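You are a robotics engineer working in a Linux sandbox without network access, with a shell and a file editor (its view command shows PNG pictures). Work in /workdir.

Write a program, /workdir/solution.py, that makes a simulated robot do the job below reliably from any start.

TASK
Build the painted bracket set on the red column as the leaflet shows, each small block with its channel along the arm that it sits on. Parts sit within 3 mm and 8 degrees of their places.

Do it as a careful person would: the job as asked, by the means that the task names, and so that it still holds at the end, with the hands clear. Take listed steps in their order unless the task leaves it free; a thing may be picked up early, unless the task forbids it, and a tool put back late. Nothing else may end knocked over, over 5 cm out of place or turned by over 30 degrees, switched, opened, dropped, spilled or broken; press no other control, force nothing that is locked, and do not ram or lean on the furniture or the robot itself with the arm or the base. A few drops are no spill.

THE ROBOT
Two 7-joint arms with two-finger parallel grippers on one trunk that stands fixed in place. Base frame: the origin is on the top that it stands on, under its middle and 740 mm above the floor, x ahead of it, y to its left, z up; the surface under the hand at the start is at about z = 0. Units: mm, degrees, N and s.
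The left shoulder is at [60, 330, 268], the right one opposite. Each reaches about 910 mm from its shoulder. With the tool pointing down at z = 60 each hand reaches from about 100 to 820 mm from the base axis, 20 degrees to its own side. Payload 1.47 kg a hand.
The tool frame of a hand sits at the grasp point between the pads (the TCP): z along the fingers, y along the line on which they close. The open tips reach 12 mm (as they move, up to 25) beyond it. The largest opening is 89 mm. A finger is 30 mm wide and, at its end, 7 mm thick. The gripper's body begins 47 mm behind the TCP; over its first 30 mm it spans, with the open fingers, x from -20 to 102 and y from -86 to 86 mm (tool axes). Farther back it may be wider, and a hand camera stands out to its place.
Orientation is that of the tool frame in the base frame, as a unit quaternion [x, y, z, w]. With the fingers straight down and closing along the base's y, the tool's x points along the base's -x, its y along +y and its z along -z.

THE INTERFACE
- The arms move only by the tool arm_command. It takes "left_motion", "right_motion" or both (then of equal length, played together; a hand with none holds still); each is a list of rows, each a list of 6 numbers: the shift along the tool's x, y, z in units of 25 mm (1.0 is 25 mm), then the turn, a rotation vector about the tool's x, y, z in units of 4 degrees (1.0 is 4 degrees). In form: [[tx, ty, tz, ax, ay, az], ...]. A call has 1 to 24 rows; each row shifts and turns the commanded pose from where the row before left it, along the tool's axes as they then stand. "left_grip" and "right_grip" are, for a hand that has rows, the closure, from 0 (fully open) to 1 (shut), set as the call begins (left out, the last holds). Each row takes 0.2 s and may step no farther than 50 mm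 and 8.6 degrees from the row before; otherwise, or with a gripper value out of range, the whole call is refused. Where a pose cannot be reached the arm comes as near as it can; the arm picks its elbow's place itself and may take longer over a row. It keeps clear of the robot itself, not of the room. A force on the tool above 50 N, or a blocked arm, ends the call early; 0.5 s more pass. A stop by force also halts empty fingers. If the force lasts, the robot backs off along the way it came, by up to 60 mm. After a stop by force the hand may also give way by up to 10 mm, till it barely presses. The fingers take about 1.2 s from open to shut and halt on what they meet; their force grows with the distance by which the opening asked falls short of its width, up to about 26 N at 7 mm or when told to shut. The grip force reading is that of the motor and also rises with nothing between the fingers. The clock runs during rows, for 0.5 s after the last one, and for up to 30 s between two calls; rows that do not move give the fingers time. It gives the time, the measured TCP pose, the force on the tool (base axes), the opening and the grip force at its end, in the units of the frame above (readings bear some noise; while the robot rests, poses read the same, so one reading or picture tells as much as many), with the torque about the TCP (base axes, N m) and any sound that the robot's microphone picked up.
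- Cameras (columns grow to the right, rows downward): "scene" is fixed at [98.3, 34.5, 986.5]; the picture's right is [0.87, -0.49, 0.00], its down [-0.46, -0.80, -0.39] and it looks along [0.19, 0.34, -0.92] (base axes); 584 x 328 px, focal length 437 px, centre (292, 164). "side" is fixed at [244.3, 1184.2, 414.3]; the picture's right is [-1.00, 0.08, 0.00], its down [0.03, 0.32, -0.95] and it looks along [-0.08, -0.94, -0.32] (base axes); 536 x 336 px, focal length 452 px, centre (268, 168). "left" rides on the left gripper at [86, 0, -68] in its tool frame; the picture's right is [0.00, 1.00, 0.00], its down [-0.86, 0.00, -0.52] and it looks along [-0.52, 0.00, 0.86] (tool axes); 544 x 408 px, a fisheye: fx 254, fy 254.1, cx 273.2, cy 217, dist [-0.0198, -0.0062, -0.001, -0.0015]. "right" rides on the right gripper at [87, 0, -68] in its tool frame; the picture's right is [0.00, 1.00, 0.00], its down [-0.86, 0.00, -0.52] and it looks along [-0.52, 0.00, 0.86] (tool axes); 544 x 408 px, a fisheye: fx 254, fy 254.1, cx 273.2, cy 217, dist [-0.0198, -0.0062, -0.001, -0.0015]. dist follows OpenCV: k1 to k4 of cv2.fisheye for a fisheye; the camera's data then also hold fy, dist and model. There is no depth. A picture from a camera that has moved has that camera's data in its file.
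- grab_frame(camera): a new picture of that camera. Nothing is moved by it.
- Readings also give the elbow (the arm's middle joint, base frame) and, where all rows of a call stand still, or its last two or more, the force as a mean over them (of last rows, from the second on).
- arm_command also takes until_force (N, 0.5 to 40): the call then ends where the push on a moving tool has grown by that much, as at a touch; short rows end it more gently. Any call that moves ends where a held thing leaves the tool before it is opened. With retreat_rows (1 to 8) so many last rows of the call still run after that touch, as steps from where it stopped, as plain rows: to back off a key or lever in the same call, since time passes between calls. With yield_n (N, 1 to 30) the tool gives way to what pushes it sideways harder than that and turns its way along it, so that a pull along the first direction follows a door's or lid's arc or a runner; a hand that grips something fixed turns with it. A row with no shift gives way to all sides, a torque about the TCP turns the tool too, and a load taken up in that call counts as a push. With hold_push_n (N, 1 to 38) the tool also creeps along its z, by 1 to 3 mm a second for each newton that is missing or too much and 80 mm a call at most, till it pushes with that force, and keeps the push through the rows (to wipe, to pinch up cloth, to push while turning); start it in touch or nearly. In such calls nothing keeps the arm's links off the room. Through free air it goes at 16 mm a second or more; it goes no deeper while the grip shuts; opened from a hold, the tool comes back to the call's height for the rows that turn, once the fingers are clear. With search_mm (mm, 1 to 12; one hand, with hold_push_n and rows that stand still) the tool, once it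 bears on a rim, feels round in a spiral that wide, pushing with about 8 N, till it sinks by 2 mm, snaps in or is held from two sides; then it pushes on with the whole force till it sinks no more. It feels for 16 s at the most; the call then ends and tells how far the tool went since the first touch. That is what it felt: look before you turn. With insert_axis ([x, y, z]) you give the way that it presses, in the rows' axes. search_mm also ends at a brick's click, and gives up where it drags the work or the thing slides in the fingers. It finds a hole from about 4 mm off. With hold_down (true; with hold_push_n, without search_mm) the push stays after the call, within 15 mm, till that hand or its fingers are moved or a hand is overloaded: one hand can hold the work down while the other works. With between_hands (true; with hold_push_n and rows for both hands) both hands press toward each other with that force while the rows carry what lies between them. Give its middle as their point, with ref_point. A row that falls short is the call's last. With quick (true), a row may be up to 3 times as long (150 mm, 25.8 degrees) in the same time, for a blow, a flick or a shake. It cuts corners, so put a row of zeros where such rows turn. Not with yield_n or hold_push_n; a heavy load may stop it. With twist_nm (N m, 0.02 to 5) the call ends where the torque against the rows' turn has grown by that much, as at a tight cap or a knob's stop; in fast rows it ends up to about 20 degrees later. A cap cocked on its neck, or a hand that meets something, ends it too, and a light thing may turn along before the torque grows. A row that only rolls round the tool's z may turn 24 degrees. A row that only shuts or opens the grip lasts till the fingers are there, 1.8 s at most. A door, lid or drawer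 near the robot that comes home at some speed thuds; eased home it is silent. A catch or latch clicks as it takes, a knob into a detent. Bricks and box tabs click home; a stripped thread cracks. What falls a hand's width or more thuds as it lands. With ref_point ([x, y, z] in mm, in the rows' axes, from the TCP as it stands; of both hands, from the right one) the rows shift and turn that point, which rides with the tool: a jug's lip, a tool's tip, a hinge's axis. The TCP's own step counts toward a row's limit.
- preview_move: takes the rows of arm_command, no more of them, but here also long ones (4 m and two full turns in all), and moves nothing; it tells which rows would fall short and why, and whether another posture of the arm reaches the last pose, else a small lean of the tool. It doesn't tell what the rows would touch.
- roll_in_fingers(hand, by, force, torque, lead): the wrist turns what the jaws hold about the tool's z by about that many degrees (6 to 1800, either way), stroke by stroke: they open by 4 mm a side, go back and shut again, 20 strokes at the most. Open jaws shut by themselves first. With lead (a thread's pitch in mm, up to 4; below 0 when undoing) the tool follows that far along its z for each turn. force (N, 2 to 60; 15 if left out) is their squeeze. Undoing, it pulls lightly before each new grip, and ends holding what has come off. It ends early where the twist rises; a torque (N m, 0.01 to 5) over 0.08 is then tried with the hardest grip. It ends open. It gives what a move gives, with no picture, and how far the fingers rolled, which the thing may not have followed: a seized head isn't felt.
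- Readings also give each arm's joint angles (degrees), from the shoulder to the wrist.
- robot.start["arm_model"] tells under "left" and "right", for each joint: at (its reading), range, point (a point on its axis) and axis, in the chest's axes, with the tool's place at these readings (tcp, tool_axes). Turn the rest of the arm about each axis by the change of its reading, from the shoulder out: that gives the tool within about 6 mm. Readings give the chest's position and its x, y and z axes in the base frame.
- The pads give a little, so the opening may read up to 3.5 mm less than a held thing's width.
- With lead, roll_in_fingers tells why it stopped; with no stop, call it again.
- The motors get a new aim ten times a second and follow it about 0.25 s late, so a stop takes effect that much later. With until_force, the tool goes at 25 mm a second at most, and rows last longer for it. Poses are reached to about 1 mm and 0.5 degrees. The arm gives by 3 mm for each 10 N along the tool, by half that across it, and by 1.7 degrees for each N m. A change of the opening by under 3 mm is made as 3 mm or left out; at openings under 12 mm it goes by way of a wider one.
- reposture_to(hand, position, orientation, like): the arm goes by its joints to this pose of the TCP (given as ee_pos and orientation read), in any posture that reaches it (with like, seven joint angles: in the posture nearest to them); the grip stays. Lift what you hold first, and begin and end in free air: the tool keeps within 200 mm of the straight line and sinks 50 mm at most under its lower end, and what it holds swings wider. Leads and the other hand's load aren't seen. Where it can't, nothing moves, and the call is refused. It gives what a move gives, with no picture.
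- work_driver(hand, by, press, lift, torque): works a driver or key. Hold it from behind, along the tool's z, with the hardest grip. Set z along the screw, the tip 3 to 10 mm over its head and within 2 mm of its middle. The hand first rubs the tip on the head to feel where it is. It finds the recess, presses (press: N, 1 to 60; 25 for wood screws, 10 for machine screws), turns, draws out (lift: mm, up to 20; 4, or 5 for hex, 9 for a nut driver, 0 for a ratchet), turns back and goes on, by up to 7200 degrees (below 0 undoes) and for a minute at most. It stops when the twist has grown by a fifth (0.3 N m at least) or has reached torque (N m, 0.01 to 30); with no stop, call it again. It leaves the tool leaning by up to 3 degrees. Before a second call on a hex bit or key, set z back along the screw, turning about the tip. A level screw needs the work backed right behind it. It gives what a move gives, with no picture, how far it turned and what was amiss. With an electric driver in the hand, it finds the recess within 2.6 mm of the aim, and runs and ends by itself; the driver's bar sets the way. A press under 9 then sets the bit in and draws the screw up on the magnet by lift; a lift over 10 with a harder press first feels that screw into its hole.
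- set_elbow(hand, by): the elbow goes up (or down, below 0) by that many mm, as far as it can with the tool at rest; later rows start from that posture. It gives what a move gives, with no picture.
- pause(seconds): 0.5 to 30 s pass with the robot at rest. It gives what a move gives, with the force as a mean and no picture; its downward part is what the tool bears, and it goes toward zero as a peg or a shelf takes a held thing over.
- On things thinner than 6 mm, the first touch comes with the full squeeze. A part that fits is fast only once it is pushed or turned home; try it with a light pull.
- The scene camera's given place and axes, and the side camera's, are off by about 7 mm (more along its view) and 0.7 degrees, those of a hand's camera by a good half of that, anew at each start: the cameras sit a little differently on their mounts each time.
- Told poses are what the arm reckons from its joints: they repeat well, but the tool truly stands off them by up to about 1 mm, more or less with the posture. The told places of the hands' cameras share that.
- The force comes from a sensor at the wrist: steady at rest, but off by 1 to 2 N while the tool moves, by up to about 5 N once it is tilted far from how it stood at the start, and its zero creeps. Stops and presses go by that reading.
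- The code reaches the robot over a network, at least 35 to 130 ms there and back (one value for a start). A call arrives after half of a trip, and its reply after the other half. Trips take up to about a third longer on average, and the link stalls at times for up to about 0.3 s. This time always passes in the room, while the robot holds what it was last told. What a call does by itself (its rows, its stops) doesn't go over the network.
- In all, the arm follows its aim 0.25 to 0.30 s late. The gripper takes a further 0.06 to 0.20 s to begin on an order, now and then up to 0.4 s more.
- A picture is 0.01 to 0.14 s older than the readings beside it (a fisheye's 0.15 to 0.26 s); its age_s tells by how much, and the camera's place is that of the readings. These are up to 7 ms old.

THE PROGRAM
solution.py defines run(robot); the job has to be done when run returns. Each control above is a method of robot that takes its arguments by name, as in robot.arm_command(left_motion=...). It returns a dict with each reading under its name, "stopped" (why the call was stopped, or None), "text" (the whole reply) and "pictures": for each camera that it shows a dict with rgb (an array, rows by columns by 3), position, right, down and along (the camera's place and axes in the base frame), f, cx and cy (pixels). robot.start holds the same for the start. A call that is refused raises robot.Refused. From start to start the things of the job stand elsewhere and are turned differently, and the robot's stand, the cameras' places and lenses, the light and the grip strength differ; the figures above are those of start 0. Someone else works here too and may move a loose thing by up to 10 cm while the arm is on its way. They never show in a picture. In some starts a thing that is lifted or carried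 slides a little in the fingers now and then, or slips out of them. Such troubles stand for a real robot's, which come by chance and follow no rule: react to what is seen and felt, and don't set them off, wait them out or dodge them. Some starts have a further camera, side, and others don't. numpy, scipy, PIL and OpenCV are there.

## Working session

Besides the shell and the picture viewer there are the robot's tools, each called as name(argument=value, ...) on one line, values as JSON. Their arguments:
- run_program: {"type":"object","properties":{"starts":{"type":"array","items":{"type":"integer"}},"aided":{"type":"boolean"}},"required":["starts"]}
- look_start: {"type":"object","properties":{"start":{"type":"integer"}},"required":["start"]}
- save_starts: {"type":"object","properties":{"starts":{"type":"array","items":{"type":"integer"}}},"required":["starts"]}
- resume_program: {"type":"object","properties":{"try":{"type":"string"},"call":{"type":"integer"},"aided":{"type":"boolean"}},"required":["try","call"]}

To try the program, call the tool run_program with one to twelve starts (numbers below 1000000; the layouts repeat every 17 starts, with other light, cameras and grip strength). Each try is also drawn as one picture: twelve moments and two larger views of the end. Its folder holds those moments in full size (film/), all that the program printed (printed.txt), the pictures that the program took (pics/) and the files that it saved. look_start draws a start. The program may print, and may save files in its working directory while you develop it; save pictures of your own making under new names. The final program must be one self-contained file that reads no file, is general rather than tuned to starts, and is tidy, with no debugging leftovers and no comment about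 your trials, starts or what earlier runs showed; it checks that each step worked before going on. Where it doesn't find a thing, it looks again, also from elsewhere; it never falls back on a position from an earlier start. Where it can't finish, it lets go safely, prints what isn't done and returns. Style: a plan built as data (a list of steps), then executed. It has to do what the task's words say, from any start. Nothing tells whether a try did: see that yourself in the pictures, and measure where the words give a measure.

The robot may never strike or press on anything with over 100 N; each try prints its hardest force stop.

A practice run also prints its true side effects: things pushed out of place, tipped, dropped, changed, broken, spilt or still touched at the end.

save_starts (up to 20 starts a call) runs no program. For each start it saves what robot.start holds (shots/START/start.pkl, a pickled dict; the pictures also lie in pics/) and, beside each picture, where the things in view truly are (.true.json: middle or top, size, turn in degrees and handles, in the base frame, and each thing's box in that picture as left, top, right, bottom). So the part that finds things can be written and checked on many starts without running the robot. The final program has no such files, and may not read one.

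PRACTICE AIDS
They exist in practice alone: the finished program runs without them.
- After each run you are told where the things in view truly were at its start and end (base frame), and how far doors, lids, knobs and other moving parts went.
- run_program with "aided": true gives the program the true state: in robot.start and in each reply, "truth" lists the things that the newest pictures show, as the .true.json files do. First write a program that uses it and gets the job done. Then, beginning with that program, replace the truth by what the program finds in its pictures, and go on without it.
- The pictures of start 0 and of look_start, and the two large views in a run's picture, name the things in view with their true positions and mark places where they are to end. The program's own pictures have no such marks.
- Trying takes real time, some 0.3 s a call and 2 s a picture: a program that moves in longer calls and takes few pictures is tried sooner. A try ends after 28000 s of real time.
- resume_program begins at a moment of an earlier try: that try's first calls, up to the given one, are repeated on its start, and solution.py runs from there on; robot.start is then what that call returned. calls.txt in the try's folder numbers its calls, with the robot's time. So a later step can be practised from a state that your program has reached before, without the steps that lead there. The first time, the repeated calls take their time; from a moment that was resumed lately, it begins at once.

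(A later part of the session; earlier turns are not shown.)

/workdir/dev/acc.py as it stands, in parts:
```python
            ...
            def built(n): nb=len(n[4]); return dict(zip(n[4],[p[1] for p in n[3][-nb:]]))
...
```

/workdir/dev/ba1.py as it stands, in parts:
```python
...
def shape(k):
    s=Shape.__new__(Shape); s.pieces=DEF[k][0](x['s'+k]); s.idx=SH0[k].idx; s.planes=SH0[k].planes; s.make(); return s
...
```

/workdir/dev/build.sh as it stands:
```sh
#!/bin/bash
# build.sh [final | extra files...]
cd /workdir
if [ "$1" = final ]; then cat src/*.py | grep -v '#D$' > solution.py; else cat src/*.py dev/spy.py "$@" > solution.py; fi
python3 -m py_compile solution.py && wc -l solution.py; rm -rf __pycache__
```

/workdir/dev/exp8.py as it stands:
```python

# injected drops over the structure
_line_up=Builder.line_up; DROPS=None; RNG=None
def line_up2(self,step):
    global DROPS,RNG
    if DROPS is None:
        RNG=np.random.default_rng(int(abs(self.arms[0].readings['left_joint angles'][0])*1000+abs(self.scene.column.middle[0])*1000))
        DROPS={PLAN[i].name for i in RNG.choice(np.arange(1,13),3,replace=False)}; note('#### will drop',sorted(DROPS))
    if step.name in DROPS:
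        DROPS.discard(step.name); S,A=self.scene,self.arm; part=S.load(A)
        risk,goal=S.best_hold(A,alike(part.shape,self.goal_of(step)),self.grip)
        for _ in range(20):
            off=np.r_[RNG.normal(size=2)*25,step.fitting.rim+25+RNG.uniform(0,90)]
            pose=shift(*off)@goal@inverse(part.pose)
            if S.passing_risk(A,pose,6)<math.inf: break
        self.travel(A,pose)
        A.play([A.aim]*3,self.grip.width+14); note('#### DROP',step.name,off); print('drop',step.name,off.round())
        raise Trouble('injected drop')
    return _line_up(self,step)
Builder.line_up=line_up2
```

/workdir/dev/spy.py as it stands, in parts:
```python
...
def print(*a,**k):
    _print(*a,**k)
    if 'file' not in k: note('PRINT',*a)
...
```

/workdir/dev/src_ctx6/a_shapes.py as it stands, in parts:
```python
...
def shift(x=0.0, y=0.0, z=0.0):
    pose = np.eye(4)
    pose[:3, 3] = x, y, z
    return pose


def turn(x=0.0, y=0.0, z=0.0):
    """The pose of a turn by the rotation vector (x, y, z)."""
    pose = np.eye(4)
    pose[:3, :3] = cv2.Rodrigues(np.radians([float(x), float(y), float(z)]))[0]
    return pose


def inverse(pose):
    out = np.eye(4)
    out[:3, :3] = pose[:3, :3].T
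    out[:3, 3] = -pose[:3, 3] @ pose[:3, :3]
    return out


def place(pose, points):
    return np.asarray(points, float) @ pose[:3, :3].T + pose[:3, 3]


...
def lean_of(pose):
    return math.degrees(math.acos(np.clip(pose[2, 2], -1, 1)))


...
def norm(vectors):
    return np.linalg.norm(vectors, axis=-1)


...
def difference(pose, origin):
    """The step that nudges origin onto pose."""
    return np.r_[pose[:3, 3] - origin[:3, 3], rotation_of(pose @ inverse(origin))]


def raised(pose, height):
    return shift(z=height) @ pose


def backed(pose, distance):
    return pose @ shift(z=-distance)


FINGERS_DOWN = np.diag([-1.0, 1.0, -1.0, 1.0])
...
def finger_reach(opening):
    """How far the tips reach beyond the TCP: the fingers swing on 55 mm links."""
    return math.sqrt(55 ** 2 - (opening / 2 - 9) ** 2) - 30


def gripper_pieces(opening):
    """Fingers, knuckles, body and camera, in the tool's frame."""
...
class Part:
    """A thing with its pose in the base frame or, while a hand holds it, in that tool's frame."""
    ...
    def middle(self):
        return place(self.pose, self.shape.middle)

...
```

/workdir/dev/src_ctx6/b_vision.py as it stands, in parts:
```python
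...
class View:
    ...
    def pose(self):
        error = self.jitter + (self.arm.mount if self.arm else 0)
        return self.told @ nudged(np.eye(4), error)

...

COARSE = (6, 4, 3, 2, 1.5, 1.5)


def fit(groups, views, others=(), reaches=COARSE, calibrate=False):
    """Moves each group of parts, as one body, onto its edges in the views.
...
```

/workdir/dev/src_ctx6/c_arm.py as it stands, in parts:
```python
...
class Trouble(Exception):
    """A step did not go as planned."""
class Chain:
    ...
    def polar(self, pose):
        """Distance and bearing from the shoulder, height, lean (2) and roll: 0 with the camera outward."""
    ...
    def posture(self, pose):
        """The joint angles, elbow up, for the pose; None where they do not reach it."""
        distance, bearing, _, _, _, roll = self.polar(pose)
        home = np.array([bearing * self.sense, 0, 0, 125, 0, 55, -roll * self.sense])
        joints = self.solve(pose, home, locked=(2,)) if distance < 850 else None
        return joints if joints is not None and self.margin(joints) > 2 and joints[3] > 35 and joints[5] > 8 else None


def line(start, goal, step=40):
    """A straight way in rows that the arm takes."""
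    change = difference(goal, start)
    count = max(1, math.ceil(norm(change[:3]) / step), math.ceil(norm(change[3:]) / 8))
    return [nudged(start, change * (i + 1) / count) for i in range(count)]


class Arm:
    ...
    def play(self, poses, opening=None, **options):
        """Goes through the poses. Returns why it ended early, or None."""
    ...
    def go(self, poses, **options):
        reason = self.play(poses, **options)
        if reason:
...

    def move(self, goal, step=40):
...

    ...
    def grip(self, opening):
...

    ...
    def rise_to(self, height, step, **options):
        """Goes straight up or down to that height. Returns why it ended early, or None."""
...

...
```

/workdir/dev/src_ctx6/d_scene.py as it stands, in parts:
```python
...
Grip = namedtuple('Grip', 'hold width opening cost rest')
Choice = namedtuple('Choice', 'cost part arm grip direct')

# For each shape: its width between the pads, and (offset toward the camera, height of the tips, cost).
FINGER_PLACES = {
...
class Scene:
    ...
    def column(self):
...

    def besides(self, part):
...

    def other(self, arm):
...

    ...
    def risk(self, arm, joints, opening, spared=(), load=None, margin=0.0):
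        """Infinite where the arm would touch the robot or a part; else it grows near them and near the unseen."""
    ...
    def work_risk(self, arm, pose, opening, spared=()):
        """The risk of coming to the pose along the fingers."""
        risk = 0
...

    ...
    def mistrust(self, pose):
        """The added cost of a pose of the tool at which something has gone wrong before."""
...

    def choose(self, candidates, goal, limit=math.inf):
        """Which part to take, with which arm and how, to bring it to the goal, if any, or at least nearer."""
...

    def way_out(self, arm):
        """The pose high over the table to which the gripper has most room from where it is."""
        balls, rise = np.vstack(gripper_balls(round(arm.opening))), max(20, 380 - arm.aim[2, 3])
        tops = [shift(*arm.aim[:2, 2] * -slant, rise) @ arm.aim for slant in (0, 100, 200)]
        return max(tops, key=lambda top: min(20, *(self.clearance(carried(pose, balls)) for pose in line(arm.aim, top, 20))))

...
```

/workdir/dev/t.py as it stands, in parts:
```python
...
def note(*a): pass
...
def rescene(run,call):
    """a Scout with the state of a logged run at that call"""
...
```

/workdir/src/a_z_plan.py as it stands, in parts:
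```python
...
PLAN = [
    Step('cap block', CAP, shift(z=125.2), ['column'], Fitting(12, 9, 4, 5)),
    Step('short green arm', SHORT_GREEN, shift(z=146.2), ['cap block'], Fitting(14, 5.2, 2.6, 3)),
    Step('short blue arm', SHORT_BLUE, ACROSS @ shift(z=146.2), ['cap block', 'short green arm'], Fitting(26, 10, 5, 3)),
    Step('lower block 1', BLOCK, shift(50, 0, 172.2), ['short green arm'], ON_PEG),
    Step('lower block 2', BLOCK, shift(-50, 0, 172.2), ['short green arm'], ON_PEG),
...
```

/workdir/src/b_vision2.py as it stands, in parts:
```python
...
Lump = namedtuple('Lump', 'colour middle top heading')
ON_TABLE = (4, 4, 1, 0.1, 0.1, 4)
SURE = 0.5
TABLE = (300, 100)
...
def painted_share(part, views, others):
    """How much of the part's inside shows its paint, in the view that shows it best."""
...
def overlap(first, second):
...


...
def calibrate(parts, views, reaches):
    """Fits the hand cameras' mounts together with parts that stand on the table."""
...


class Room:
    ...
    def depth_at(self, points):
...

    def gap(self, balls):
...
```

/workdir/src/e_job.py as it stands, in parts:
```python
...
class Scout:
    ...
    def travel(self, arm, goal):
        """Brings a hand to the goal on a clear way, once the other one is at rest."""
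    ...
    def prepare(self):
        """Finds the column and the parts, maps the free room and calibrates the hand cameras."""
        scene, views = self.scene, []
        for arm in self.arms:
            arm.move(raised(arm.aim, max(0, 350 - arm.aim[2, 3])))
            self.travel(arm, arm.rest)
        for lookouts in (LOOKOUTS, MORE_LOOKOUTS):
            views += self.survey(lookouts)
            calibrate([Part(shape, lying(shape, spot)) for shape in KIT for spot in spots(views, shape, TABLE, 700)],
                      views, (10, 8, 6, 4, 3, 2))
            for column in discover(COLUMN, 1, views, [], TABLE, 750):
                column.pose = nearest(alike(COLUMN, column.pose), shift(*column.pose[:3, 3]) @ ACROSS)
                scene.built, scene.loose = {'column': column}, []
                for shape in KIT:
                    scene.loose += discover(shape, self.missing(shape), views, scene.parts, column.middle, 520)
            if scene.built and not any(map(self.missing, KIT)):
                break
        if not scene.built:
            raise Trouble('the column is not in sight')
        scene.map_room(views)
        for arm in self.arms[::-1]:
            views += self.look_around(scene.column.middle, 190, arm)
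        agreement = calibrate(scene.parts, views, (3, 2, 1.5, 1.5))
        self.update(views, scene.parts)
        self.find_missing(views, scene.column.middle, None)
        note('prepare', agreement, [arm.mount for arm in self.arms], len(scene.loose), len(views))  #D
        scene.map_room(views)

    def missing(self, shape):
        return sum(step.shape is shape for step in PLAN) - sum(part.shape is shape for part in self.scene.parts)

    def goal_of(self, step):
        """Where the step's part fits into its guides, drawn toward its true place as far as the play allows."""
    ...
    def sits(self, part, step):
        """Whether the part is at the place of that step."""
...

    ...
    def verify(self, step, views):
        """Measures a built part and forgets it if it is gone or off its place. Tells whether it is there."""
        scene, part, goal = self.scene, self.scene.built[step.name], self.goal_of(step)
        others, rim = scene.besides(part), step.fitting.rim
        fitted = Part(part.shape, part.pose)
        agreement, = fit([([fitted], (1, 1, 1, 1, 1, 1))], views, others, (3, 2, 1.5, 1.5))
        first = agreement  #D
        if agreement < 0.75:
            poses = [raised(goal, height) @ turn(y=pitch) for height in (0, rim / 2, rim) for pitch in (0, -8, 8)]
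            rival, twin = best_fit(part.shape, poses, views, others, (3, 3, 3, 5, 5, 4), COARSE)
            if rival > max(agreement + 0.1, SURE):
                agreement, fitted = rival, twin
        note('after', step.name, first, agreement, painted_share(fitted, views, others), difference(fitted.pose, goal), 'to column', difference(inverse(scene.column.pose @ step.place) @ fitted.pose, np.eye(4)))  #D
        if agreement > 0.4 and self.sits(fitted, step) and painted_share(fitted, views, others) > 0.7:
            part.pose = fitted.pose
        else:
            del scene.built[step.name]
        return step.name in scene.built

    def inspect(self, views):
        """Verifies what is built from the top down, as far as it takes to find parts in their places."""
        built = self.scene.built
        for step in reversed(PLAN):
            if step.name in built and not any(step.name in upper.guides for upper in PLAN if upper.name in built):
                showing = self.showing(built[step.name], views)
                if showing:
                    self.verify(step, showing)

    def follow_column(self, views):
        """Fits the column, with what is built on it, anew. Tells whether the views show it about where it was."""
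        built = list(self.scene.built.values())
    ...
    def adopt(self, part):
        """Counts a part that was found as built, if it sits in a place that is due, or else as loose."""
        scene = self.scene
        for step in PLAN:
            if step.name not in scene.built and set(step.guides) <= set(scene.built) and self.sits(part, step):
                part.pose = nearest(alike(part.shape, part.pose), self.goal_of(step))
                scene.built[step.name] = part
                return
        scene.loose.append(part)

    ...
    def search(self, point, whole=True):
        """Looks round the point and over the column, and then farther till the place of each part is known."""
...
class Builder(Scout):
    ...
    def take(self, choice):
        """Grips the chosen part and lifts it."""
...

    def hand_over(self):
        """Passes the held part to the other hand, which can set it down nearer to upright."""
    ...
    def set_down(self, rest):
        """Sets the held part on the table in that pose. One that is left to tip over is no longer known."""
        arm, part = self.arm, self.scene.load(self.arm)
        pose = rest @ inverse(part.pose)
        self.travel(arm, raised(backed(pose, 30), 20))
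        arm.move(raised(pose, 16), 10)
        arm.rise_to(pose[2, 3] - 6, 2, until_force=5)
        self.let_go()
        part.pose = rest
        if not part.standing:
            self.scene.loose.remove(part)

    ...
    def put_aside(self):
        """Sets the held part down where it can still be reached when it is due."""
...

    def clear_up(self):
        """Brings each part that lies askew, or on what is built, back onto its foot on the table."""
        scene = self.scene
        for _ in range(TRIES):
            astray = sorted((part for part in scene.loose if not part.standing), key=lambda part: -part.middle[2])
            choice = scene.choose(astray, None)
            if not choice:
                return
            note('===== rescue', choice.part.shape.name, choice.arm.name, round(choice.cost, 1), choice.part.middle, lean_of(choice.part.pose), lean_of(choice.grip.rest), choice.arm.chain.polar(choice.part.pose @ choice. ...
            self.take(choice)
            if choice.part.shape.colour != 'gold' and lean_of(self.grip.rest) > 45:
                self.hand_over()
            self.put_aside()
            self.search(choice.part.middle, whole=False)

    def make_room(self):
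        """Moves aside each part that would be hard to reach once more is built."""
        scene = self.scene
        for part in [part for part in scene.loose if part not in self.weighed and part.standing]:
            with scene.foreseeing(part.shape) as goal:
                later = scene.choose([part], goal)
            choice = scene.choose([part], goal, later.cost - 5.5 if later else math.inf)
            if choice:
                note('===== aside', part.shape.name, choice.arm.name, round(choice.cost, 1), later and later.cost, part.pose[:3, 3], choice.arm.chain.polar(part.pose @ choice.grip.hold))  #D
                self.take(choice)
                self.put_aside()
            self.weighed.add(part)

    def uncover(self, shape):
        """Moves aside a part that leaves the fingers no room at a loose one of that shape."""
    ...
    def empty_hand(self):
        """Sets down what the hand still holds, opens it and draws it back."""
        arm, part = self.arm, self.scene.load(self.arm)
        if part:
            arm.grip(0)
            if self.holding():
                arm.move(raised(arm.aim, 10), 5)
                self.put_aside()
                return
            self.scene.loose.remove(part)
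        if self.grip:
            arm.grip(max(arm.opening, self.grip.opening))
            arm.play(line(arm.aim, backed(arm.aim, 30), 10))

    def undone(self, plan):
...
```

```bash
cd /workdir && cp -r src dev/src_ctx7 && python3 - <<'EOF'
import re
p='src/d_scene.py'; s=open(p).read()
s=s.replace("""Choice = namedtuple('Choice', 'cost part arm grip direct')
""","""Choice = namedtuple('Choice', 'cost part arm grip direct')
Push = namedtuple('Push', 'cost arm start end')
""")
s=s.replace('''    def way_out(self, arm):
''','''    def push_for(self, part):
        """How shut fingers can push the part to where it has room; None if they cannot."""
        points, others = place(part.pose, part.shape.points[::4]), self.besides(part)
        axis = np.cross((0, 0, 1), part.middle - self.column.middle)
        best = Push(math.inf, None, None, None)
        for distance, bearing in itertools.product((40, 70, 110), range(0, 360, 15)):
            way = turn(z=bearing)[:3, 0]
            gaps = [min(other.gap(points + way * moved) for other in others) for moved in range(0, distance + 1, 5)]
            if (min(gaps) < min(gaps[0], 0) - 1 or gaps[-1] < 25
                    or self.room.depth_at(points + way * distance).min() < 10):
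                continue
            behind = part.middle + way * (((points - part.middle) @ way).min() - 22)
            for arm, yaw, lean in itertools.product(self.arms, range(0, 360, 90), (0, 20, 35)):
                start = (shift(*behind[:2], max(0, part.foot) + 4 + lean / 4) @ turn(*axis * lean / norm(axis))
                         @ turn(z=bearing + yaw) @ backed(FINGERS_DOWN, finger_reach(0)))
                end, cost = shift(*way * (distance + 12)) @ start, distance / 50 + lean / 20 + self.mistrust(start)
                if cost < best.cost:
                    cost += self.work_risk(arm, start, 0) + self.work_risk(arm, end, 0, [part])
                if cost < best.cost:
                    cost += max(self.risk(arm, arm.chain.posture(pose), 0, [part]) for pose in line(start, end, 15))
                if cost < best.cost:
                    best = Push(cost, arm, start, end)
        return best if best.arm else None

    def way_out(self, arm):
''')
open(p,'w').write(s)

p='src/e_job.py'; s=open(p).read()
s=s.replace("""        return sum(step.shape is shape for step in PLAN) - sum(part.shape is shape for part in self.scene.parts)
""","""        return max(0, sum(step.shape is shape for step in PLAN) - sum(part.shape is shape for part in self.scene.parts))

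    def is_due(self, step):
        return step.name not in self.scene.built and set(step.guides) <= set(self.scene.built)
""")
s=s.replace('''    def inspect(self, views):
        """Verifies what is built from the top down, as far as it takes to find parts in their places."""
''','''    def notice(self, step, views):
        """Counts the step as done if the views clearly show a part in its place."""
        scene, part = self.scene, Part(step.shape, self.goal_of(step))
        showing = self.showing(part, views)
        agreement, = fit([([part], IN_PLACE)], showing, scene.parts, FINE)
        note('notice', step.name, len(showing), agreement, self.sits(part, step))  #D
        if agreement > 0.6 and self.sits(part, step) and painted_share(part, showing, scene.parts) > 0.7:
            scene.loose = [other for other in scene.loose if not overlap(other, part)]
            scene.built[step.name] = part

    def inspect(self, views):
        """Verifies what is built from the top down till parts are in their places, then looks at the places above."""
''')
s=s.replace('''                if showing:
                    self.verify(step, showing)
''','''                if showing:
                    self.verify(step, showing)
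        for step in filter(self.is_due, PLAN):
            self.notice(step, views)
''')
s=s.replace("fit([([fitted], (1, 1, 1, 1, 1, 1))], views, others, (3, 2, 1.5, 1.5))","fit([([fitted], IN_PLACE)], views, others, FINE)")
s=s.replace("calibrate(scene.parts, views, (3, 2, 1.5, 1.5))","calibrate(scene.parts, views, FINE)")
s=s.replace("""        for step in PLAN:
            if step.name not in scene.built and set(step.guides) <= set(scene.built) and self.sits(part, step):
""","""        for step in filter(self.is_due, PLAN):
            if self.sits(part, step):
""")
s=s.replace("""        arm.move(raised(pose, 16), 10)
        arm.rise_to(pose[2, 3] - 6, 2, until_force=5)
""","""        arm.move(raised(pose, 16), 10)
        under_tips = place(pose, np.vstack(gripper_pieces(self.grip.width)))[:, 2].min()
        arm.rise_to(pose[2, 3] - min(3, under_tips - 2), 1.5, until_force=4)
""")
s=s.replace('''    def clear_up(self):
''','''    def push_clear(self, parts):
        """Pushes one of the parts, which cannot be gripped, to where it has room. Tells whether there was a way."""
        scene = self.scene
        for part in parts:
            push = scene.push_for(part) if part.foot < 45 else None
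            if push:
                note('===== push', part.shape.name, part.middle, push.cost, push.arm.name, push.arm.chain.polar(push.start), difference(push.end, push.start))  #D
                arm = self.arm = push.arm
                scene.failures.append(push.start)
                arm.grip(0)
                self.travel(arm, backed(push.start, 45))
                arm.go(line(arm.aim, push.start, 5), until_force=6)
                scene.loose.remove(part)
                arm.play(line(push.start, push.end, 5), until_force=6)
                arm.move(backed(arm.aim, 45), 10)
                self.search(push.end[:3, 3], whole=False)
                return True
        return False

    def clear_up(self):
''')
s=s.replace("""            if not choice:
                return
            note('===== rescue'""","""            if not choice:
                if self.push_clear(astray):
                    continue
                return
            note('===== rescue'""")
s=s.replace("""            self.take(choice)
            if choice.part.shape.colour != 'gold' and lean_of(self.grip.rest) > 45:
                self.hand_over()
            self.put_aside()
            self.search(choice.part.middle, whole=False)
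""","""            on_top = choice.part.middle[2] > 100
            self.take(choice)
            if choice.part.shape.colour != 'gold' and lean_of(self.grip.rest) > 45:
                self.hand_over()
            self.put_aside()
            self.search(choice.part.middle, whole=on_top)
""")
s=s.replace("""        \"\"\"Moves aside a part that leaves the fingers no room at a loose one of that shape.\"\"\"""","""        \"\"\"Makes room for the fingers at a loose part of that shape: moves a neighbour aside, or the part itself.\"\"\"""")
s=s.replace("""        if not choice:
            raise Trouble(f'no {shape.name} is within reach')
        note('===== uncover', choice.part.shape.name, choice.arm.name, round(choice.cost, 1), choice.part.middle)  #D
        self.take(choice)
        self.put_aside()
""","""        if choice:
            note('===== uncover', choice.part.shape.name, choice.arm.name, round(choice.cost, 1), choice.part.middle)  #D
            self.take(choice)
            self.put_aside()
        elif not self.push_clear(wanted):
            raise Trouble(f'no {shape.name} is within reach')
""")
s=s.replace("""        if self.grip:
            arm.grip(max(arm.opening, self.grip.opening))
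            arm.play(line(arm.aim, backed(arm.aim, 30), 10))
""","""        if self.grip:
            arm.grip(max(arm.opening, self.grip.opening))
        arm.play(line(arm.aim, backed(arm.aim, 30), 10))
""")
s=s.replace("""                arm = self.arm = push.arm
""","""                arm, self.arm, self.grip = push.arm, push.arm, None
""")
open(p,'w').write(s)

p='src/b_vision.py'; s=open(p).read()
s=s.replace("COARSE = (6, 4, 3, 2, 1.5, 1.5)\n","COARSE, FINE = (6, 4, 3, 2, 1.5, 1.5), (3, 2, 1.5, 1.5)  # how many pixels far each round of a fit looks for edges\n")
open(p,'w').write(s)
p='src/b_vision2.py'; s=open(p).read()
s=s.replace("ON_TABLE = (4, 4, 1, 0.1, 0.1, 4)\n","ON_TABLE, IN_PLACE = (4, 4, 1, 0.1, 0.1, 4), (1, 1, 1, 1, 1, 1)\n")
open(p,'w').write(s)
EOF
cat dev/spy.py; cat > /tmp/p1.py <<'EOF'
exec(open('/workdir/dev/t.py').read())
import time
B,S,V,C,N=rescene('026_start108',1200)
print(list(S.built), S.column.middle)
for p in S.loose:
    if not p.standing:
        t=time.time(); print(p.shape.name,p.middle,lean_of(p.pose),p.foot, place(inverse(S.column.pose),p.middle), S.choose([p],None))
        u=S.push_for(p); print(time.time()-t, u and (u.cost,u.arm.name,u.arm.chain.polar(u.start),place(inverse(S.column.pose),[u.start[:3,3],u.end[:3,3]])))
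EOF
OMP_NUM_THREADS=1 python3 /tmp/p1.py
```

```text
import pickle, time
np.set_printoptions(precision=2,suppress=True,linewidth=250)
BYNAME={'column plinth':COLUMN,'large cap block':CAP,'small block':BLOCK,'short green arm':SHORT_GREEN,'short blue arm':SHORT_BLUE,'long green arm':LONG_GREEN,'long blue arm':LONG_BLUE}
def truthparts(T): return [Part(BYNAME[t['name']],shift(*t['centre'][:2],0)@turn(z=t['yaw'])) for t in T if t['name'] in BYNAME]
_print=print
CALLS=[]; NOTES=[]; LOG=open('notes.txt','w'); BUILDERS=[]; CLOCK=[0]
def _fmt(a): return f'{a:.2f}' if isinstance(a,float) else '['+' '.join(map(_fmt,a))+']' if isinstance(a,(list,tuple)) else str(a)
def note(*a):
    _print(f'[{len(CALLS)-1} t{CLOCK[0]:.0f}]',*map(_fmt,a),file=LOG,flush=True)
    if BUILDERS:
        b=BUILDERS[0]; NOTES.append((len(CALLS),a[0],[x.mount.copy() for x in b.arms],[(p.shape.name,p.pose.copy(),p.holder and p.holder.name) for p in b.scene.parts],list(b.scene.built)))
def note_truth(arm,scene):
    T=arm.readings.get('truth')
    if T: note('  truth',[(t['name'][:8],t['centre'],t['yaw'],t['tilt']) for t in T if t['centre'][2]>100 and t['name'] in BYNAME][-3:])
def probe(*a): pass
def note_held(arm,part):
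    m=place(arm.pose,part.middle); T=[t for t in arm.readings.get('truth') or [] if BYNAME.get(t['name']) is part.shape]
    if T:
        t=min(T,key=lambda t:norm(t['centre']-m)); note('  true held',arm.pose[:3,:3].T@(t['centre']-m),'tilt',t['tilt'],'mine',lean_of(arm.pose@part.pose))
def note_near(arm,middle):
    T=[t for t in arm.readings.get('truth') or [] if t['name'] in BYNAME]
    if T:
        t=min(T,key=lambda t:norm(t['centre']-middle)); note('  true near',t['name'],t['centre'],t['yaw'],t['tilt'])
def note_all(arm,scene):
    for t in arm.readings.get('truth') or []:
        if t['name'] in BYNAME and not any(p.shape is BYNAME[t['name']] and norm(p.middle-t['centre'])<5 for p in scene.parts): note('  UNKNOWN',t['name'],t['centre'],t['yaw'],t['tilt'],t['foot_top_z'])
_init=Builder.__init__
def _init2(s,r): _init(s,r); BUILDERS.append(s)
Builder.__init__=_init2
class Spy:
    def __init__(s,r): s.r=r; s.start=r.start; s.Refused=r.Refused; CALLS.append(('start',{},dict(r.start)))
    def __getattr__(s,n):
        def f(**k):
            try: out=getattr(s.r,n)(**k)
            except s.Refused as e: CALLS.append((n,k,{'refused':str(e)})); note('REFUSED',n,str(e)); raise
            CALLS.append((n,k,dict(out))); CLOCK[0]=out.get('clock',CLOCK[0])
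            extra=[l for l in out['text'].split('\n') if not l.startswith(('stops so far','clock','left_','right_','chest','picture','left joints','right joints'))]
            if n!='grab_frame' and extra and not (len(extra)==1 and 'until_force' in k and 'force on the tool changed' in extra[0]): note('  text',n,extra)
            return out
        return f
def print(*a,**k):
    _print(*a,**k)
    if 'file' not in k: note('PRINT',*a)
def spied(fn):
    def run(robot):
        t0=time.process_time()
        try: fn(Spy(robot))
        finally:
            pickle.dump((CALLS,NOTES),open('log.pkl','wb')); _print('calls',len(CALLS),'pictures',sum(c[0]=='grab_frame' for c in CALLS),'cpu',round(time.process_time()-t0))
    return run
run=spied(run)
['column', 'cap block', 'short green arm', 'short blue arm', 'lower block 1', 'lower block 2', 'lower block 3', 'lower block 4', 'long green arm', 'long blue arm', 'upper block 1', 'upper block 2', 'upper block 3'] [231.31  17.35  70.64]
small block [313.48  16.62  15.09] 64.4537822993136 0.4564073076641879 [-20.1  -79.58  13.97] None
4.840751886367798 (np.float64(10.520547157572976), 'left', array([379.47, -47.19,  33.08,  -9.36,  33.73,  62.19]), array([[  12.95,  -92.18,   31.8 ],
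       [-109.01,  -95.38,   32.25]]))
```

```bash
cd /workdir && dev/build.sh dev/exp8.py
```

```text
2023 solution.py
```

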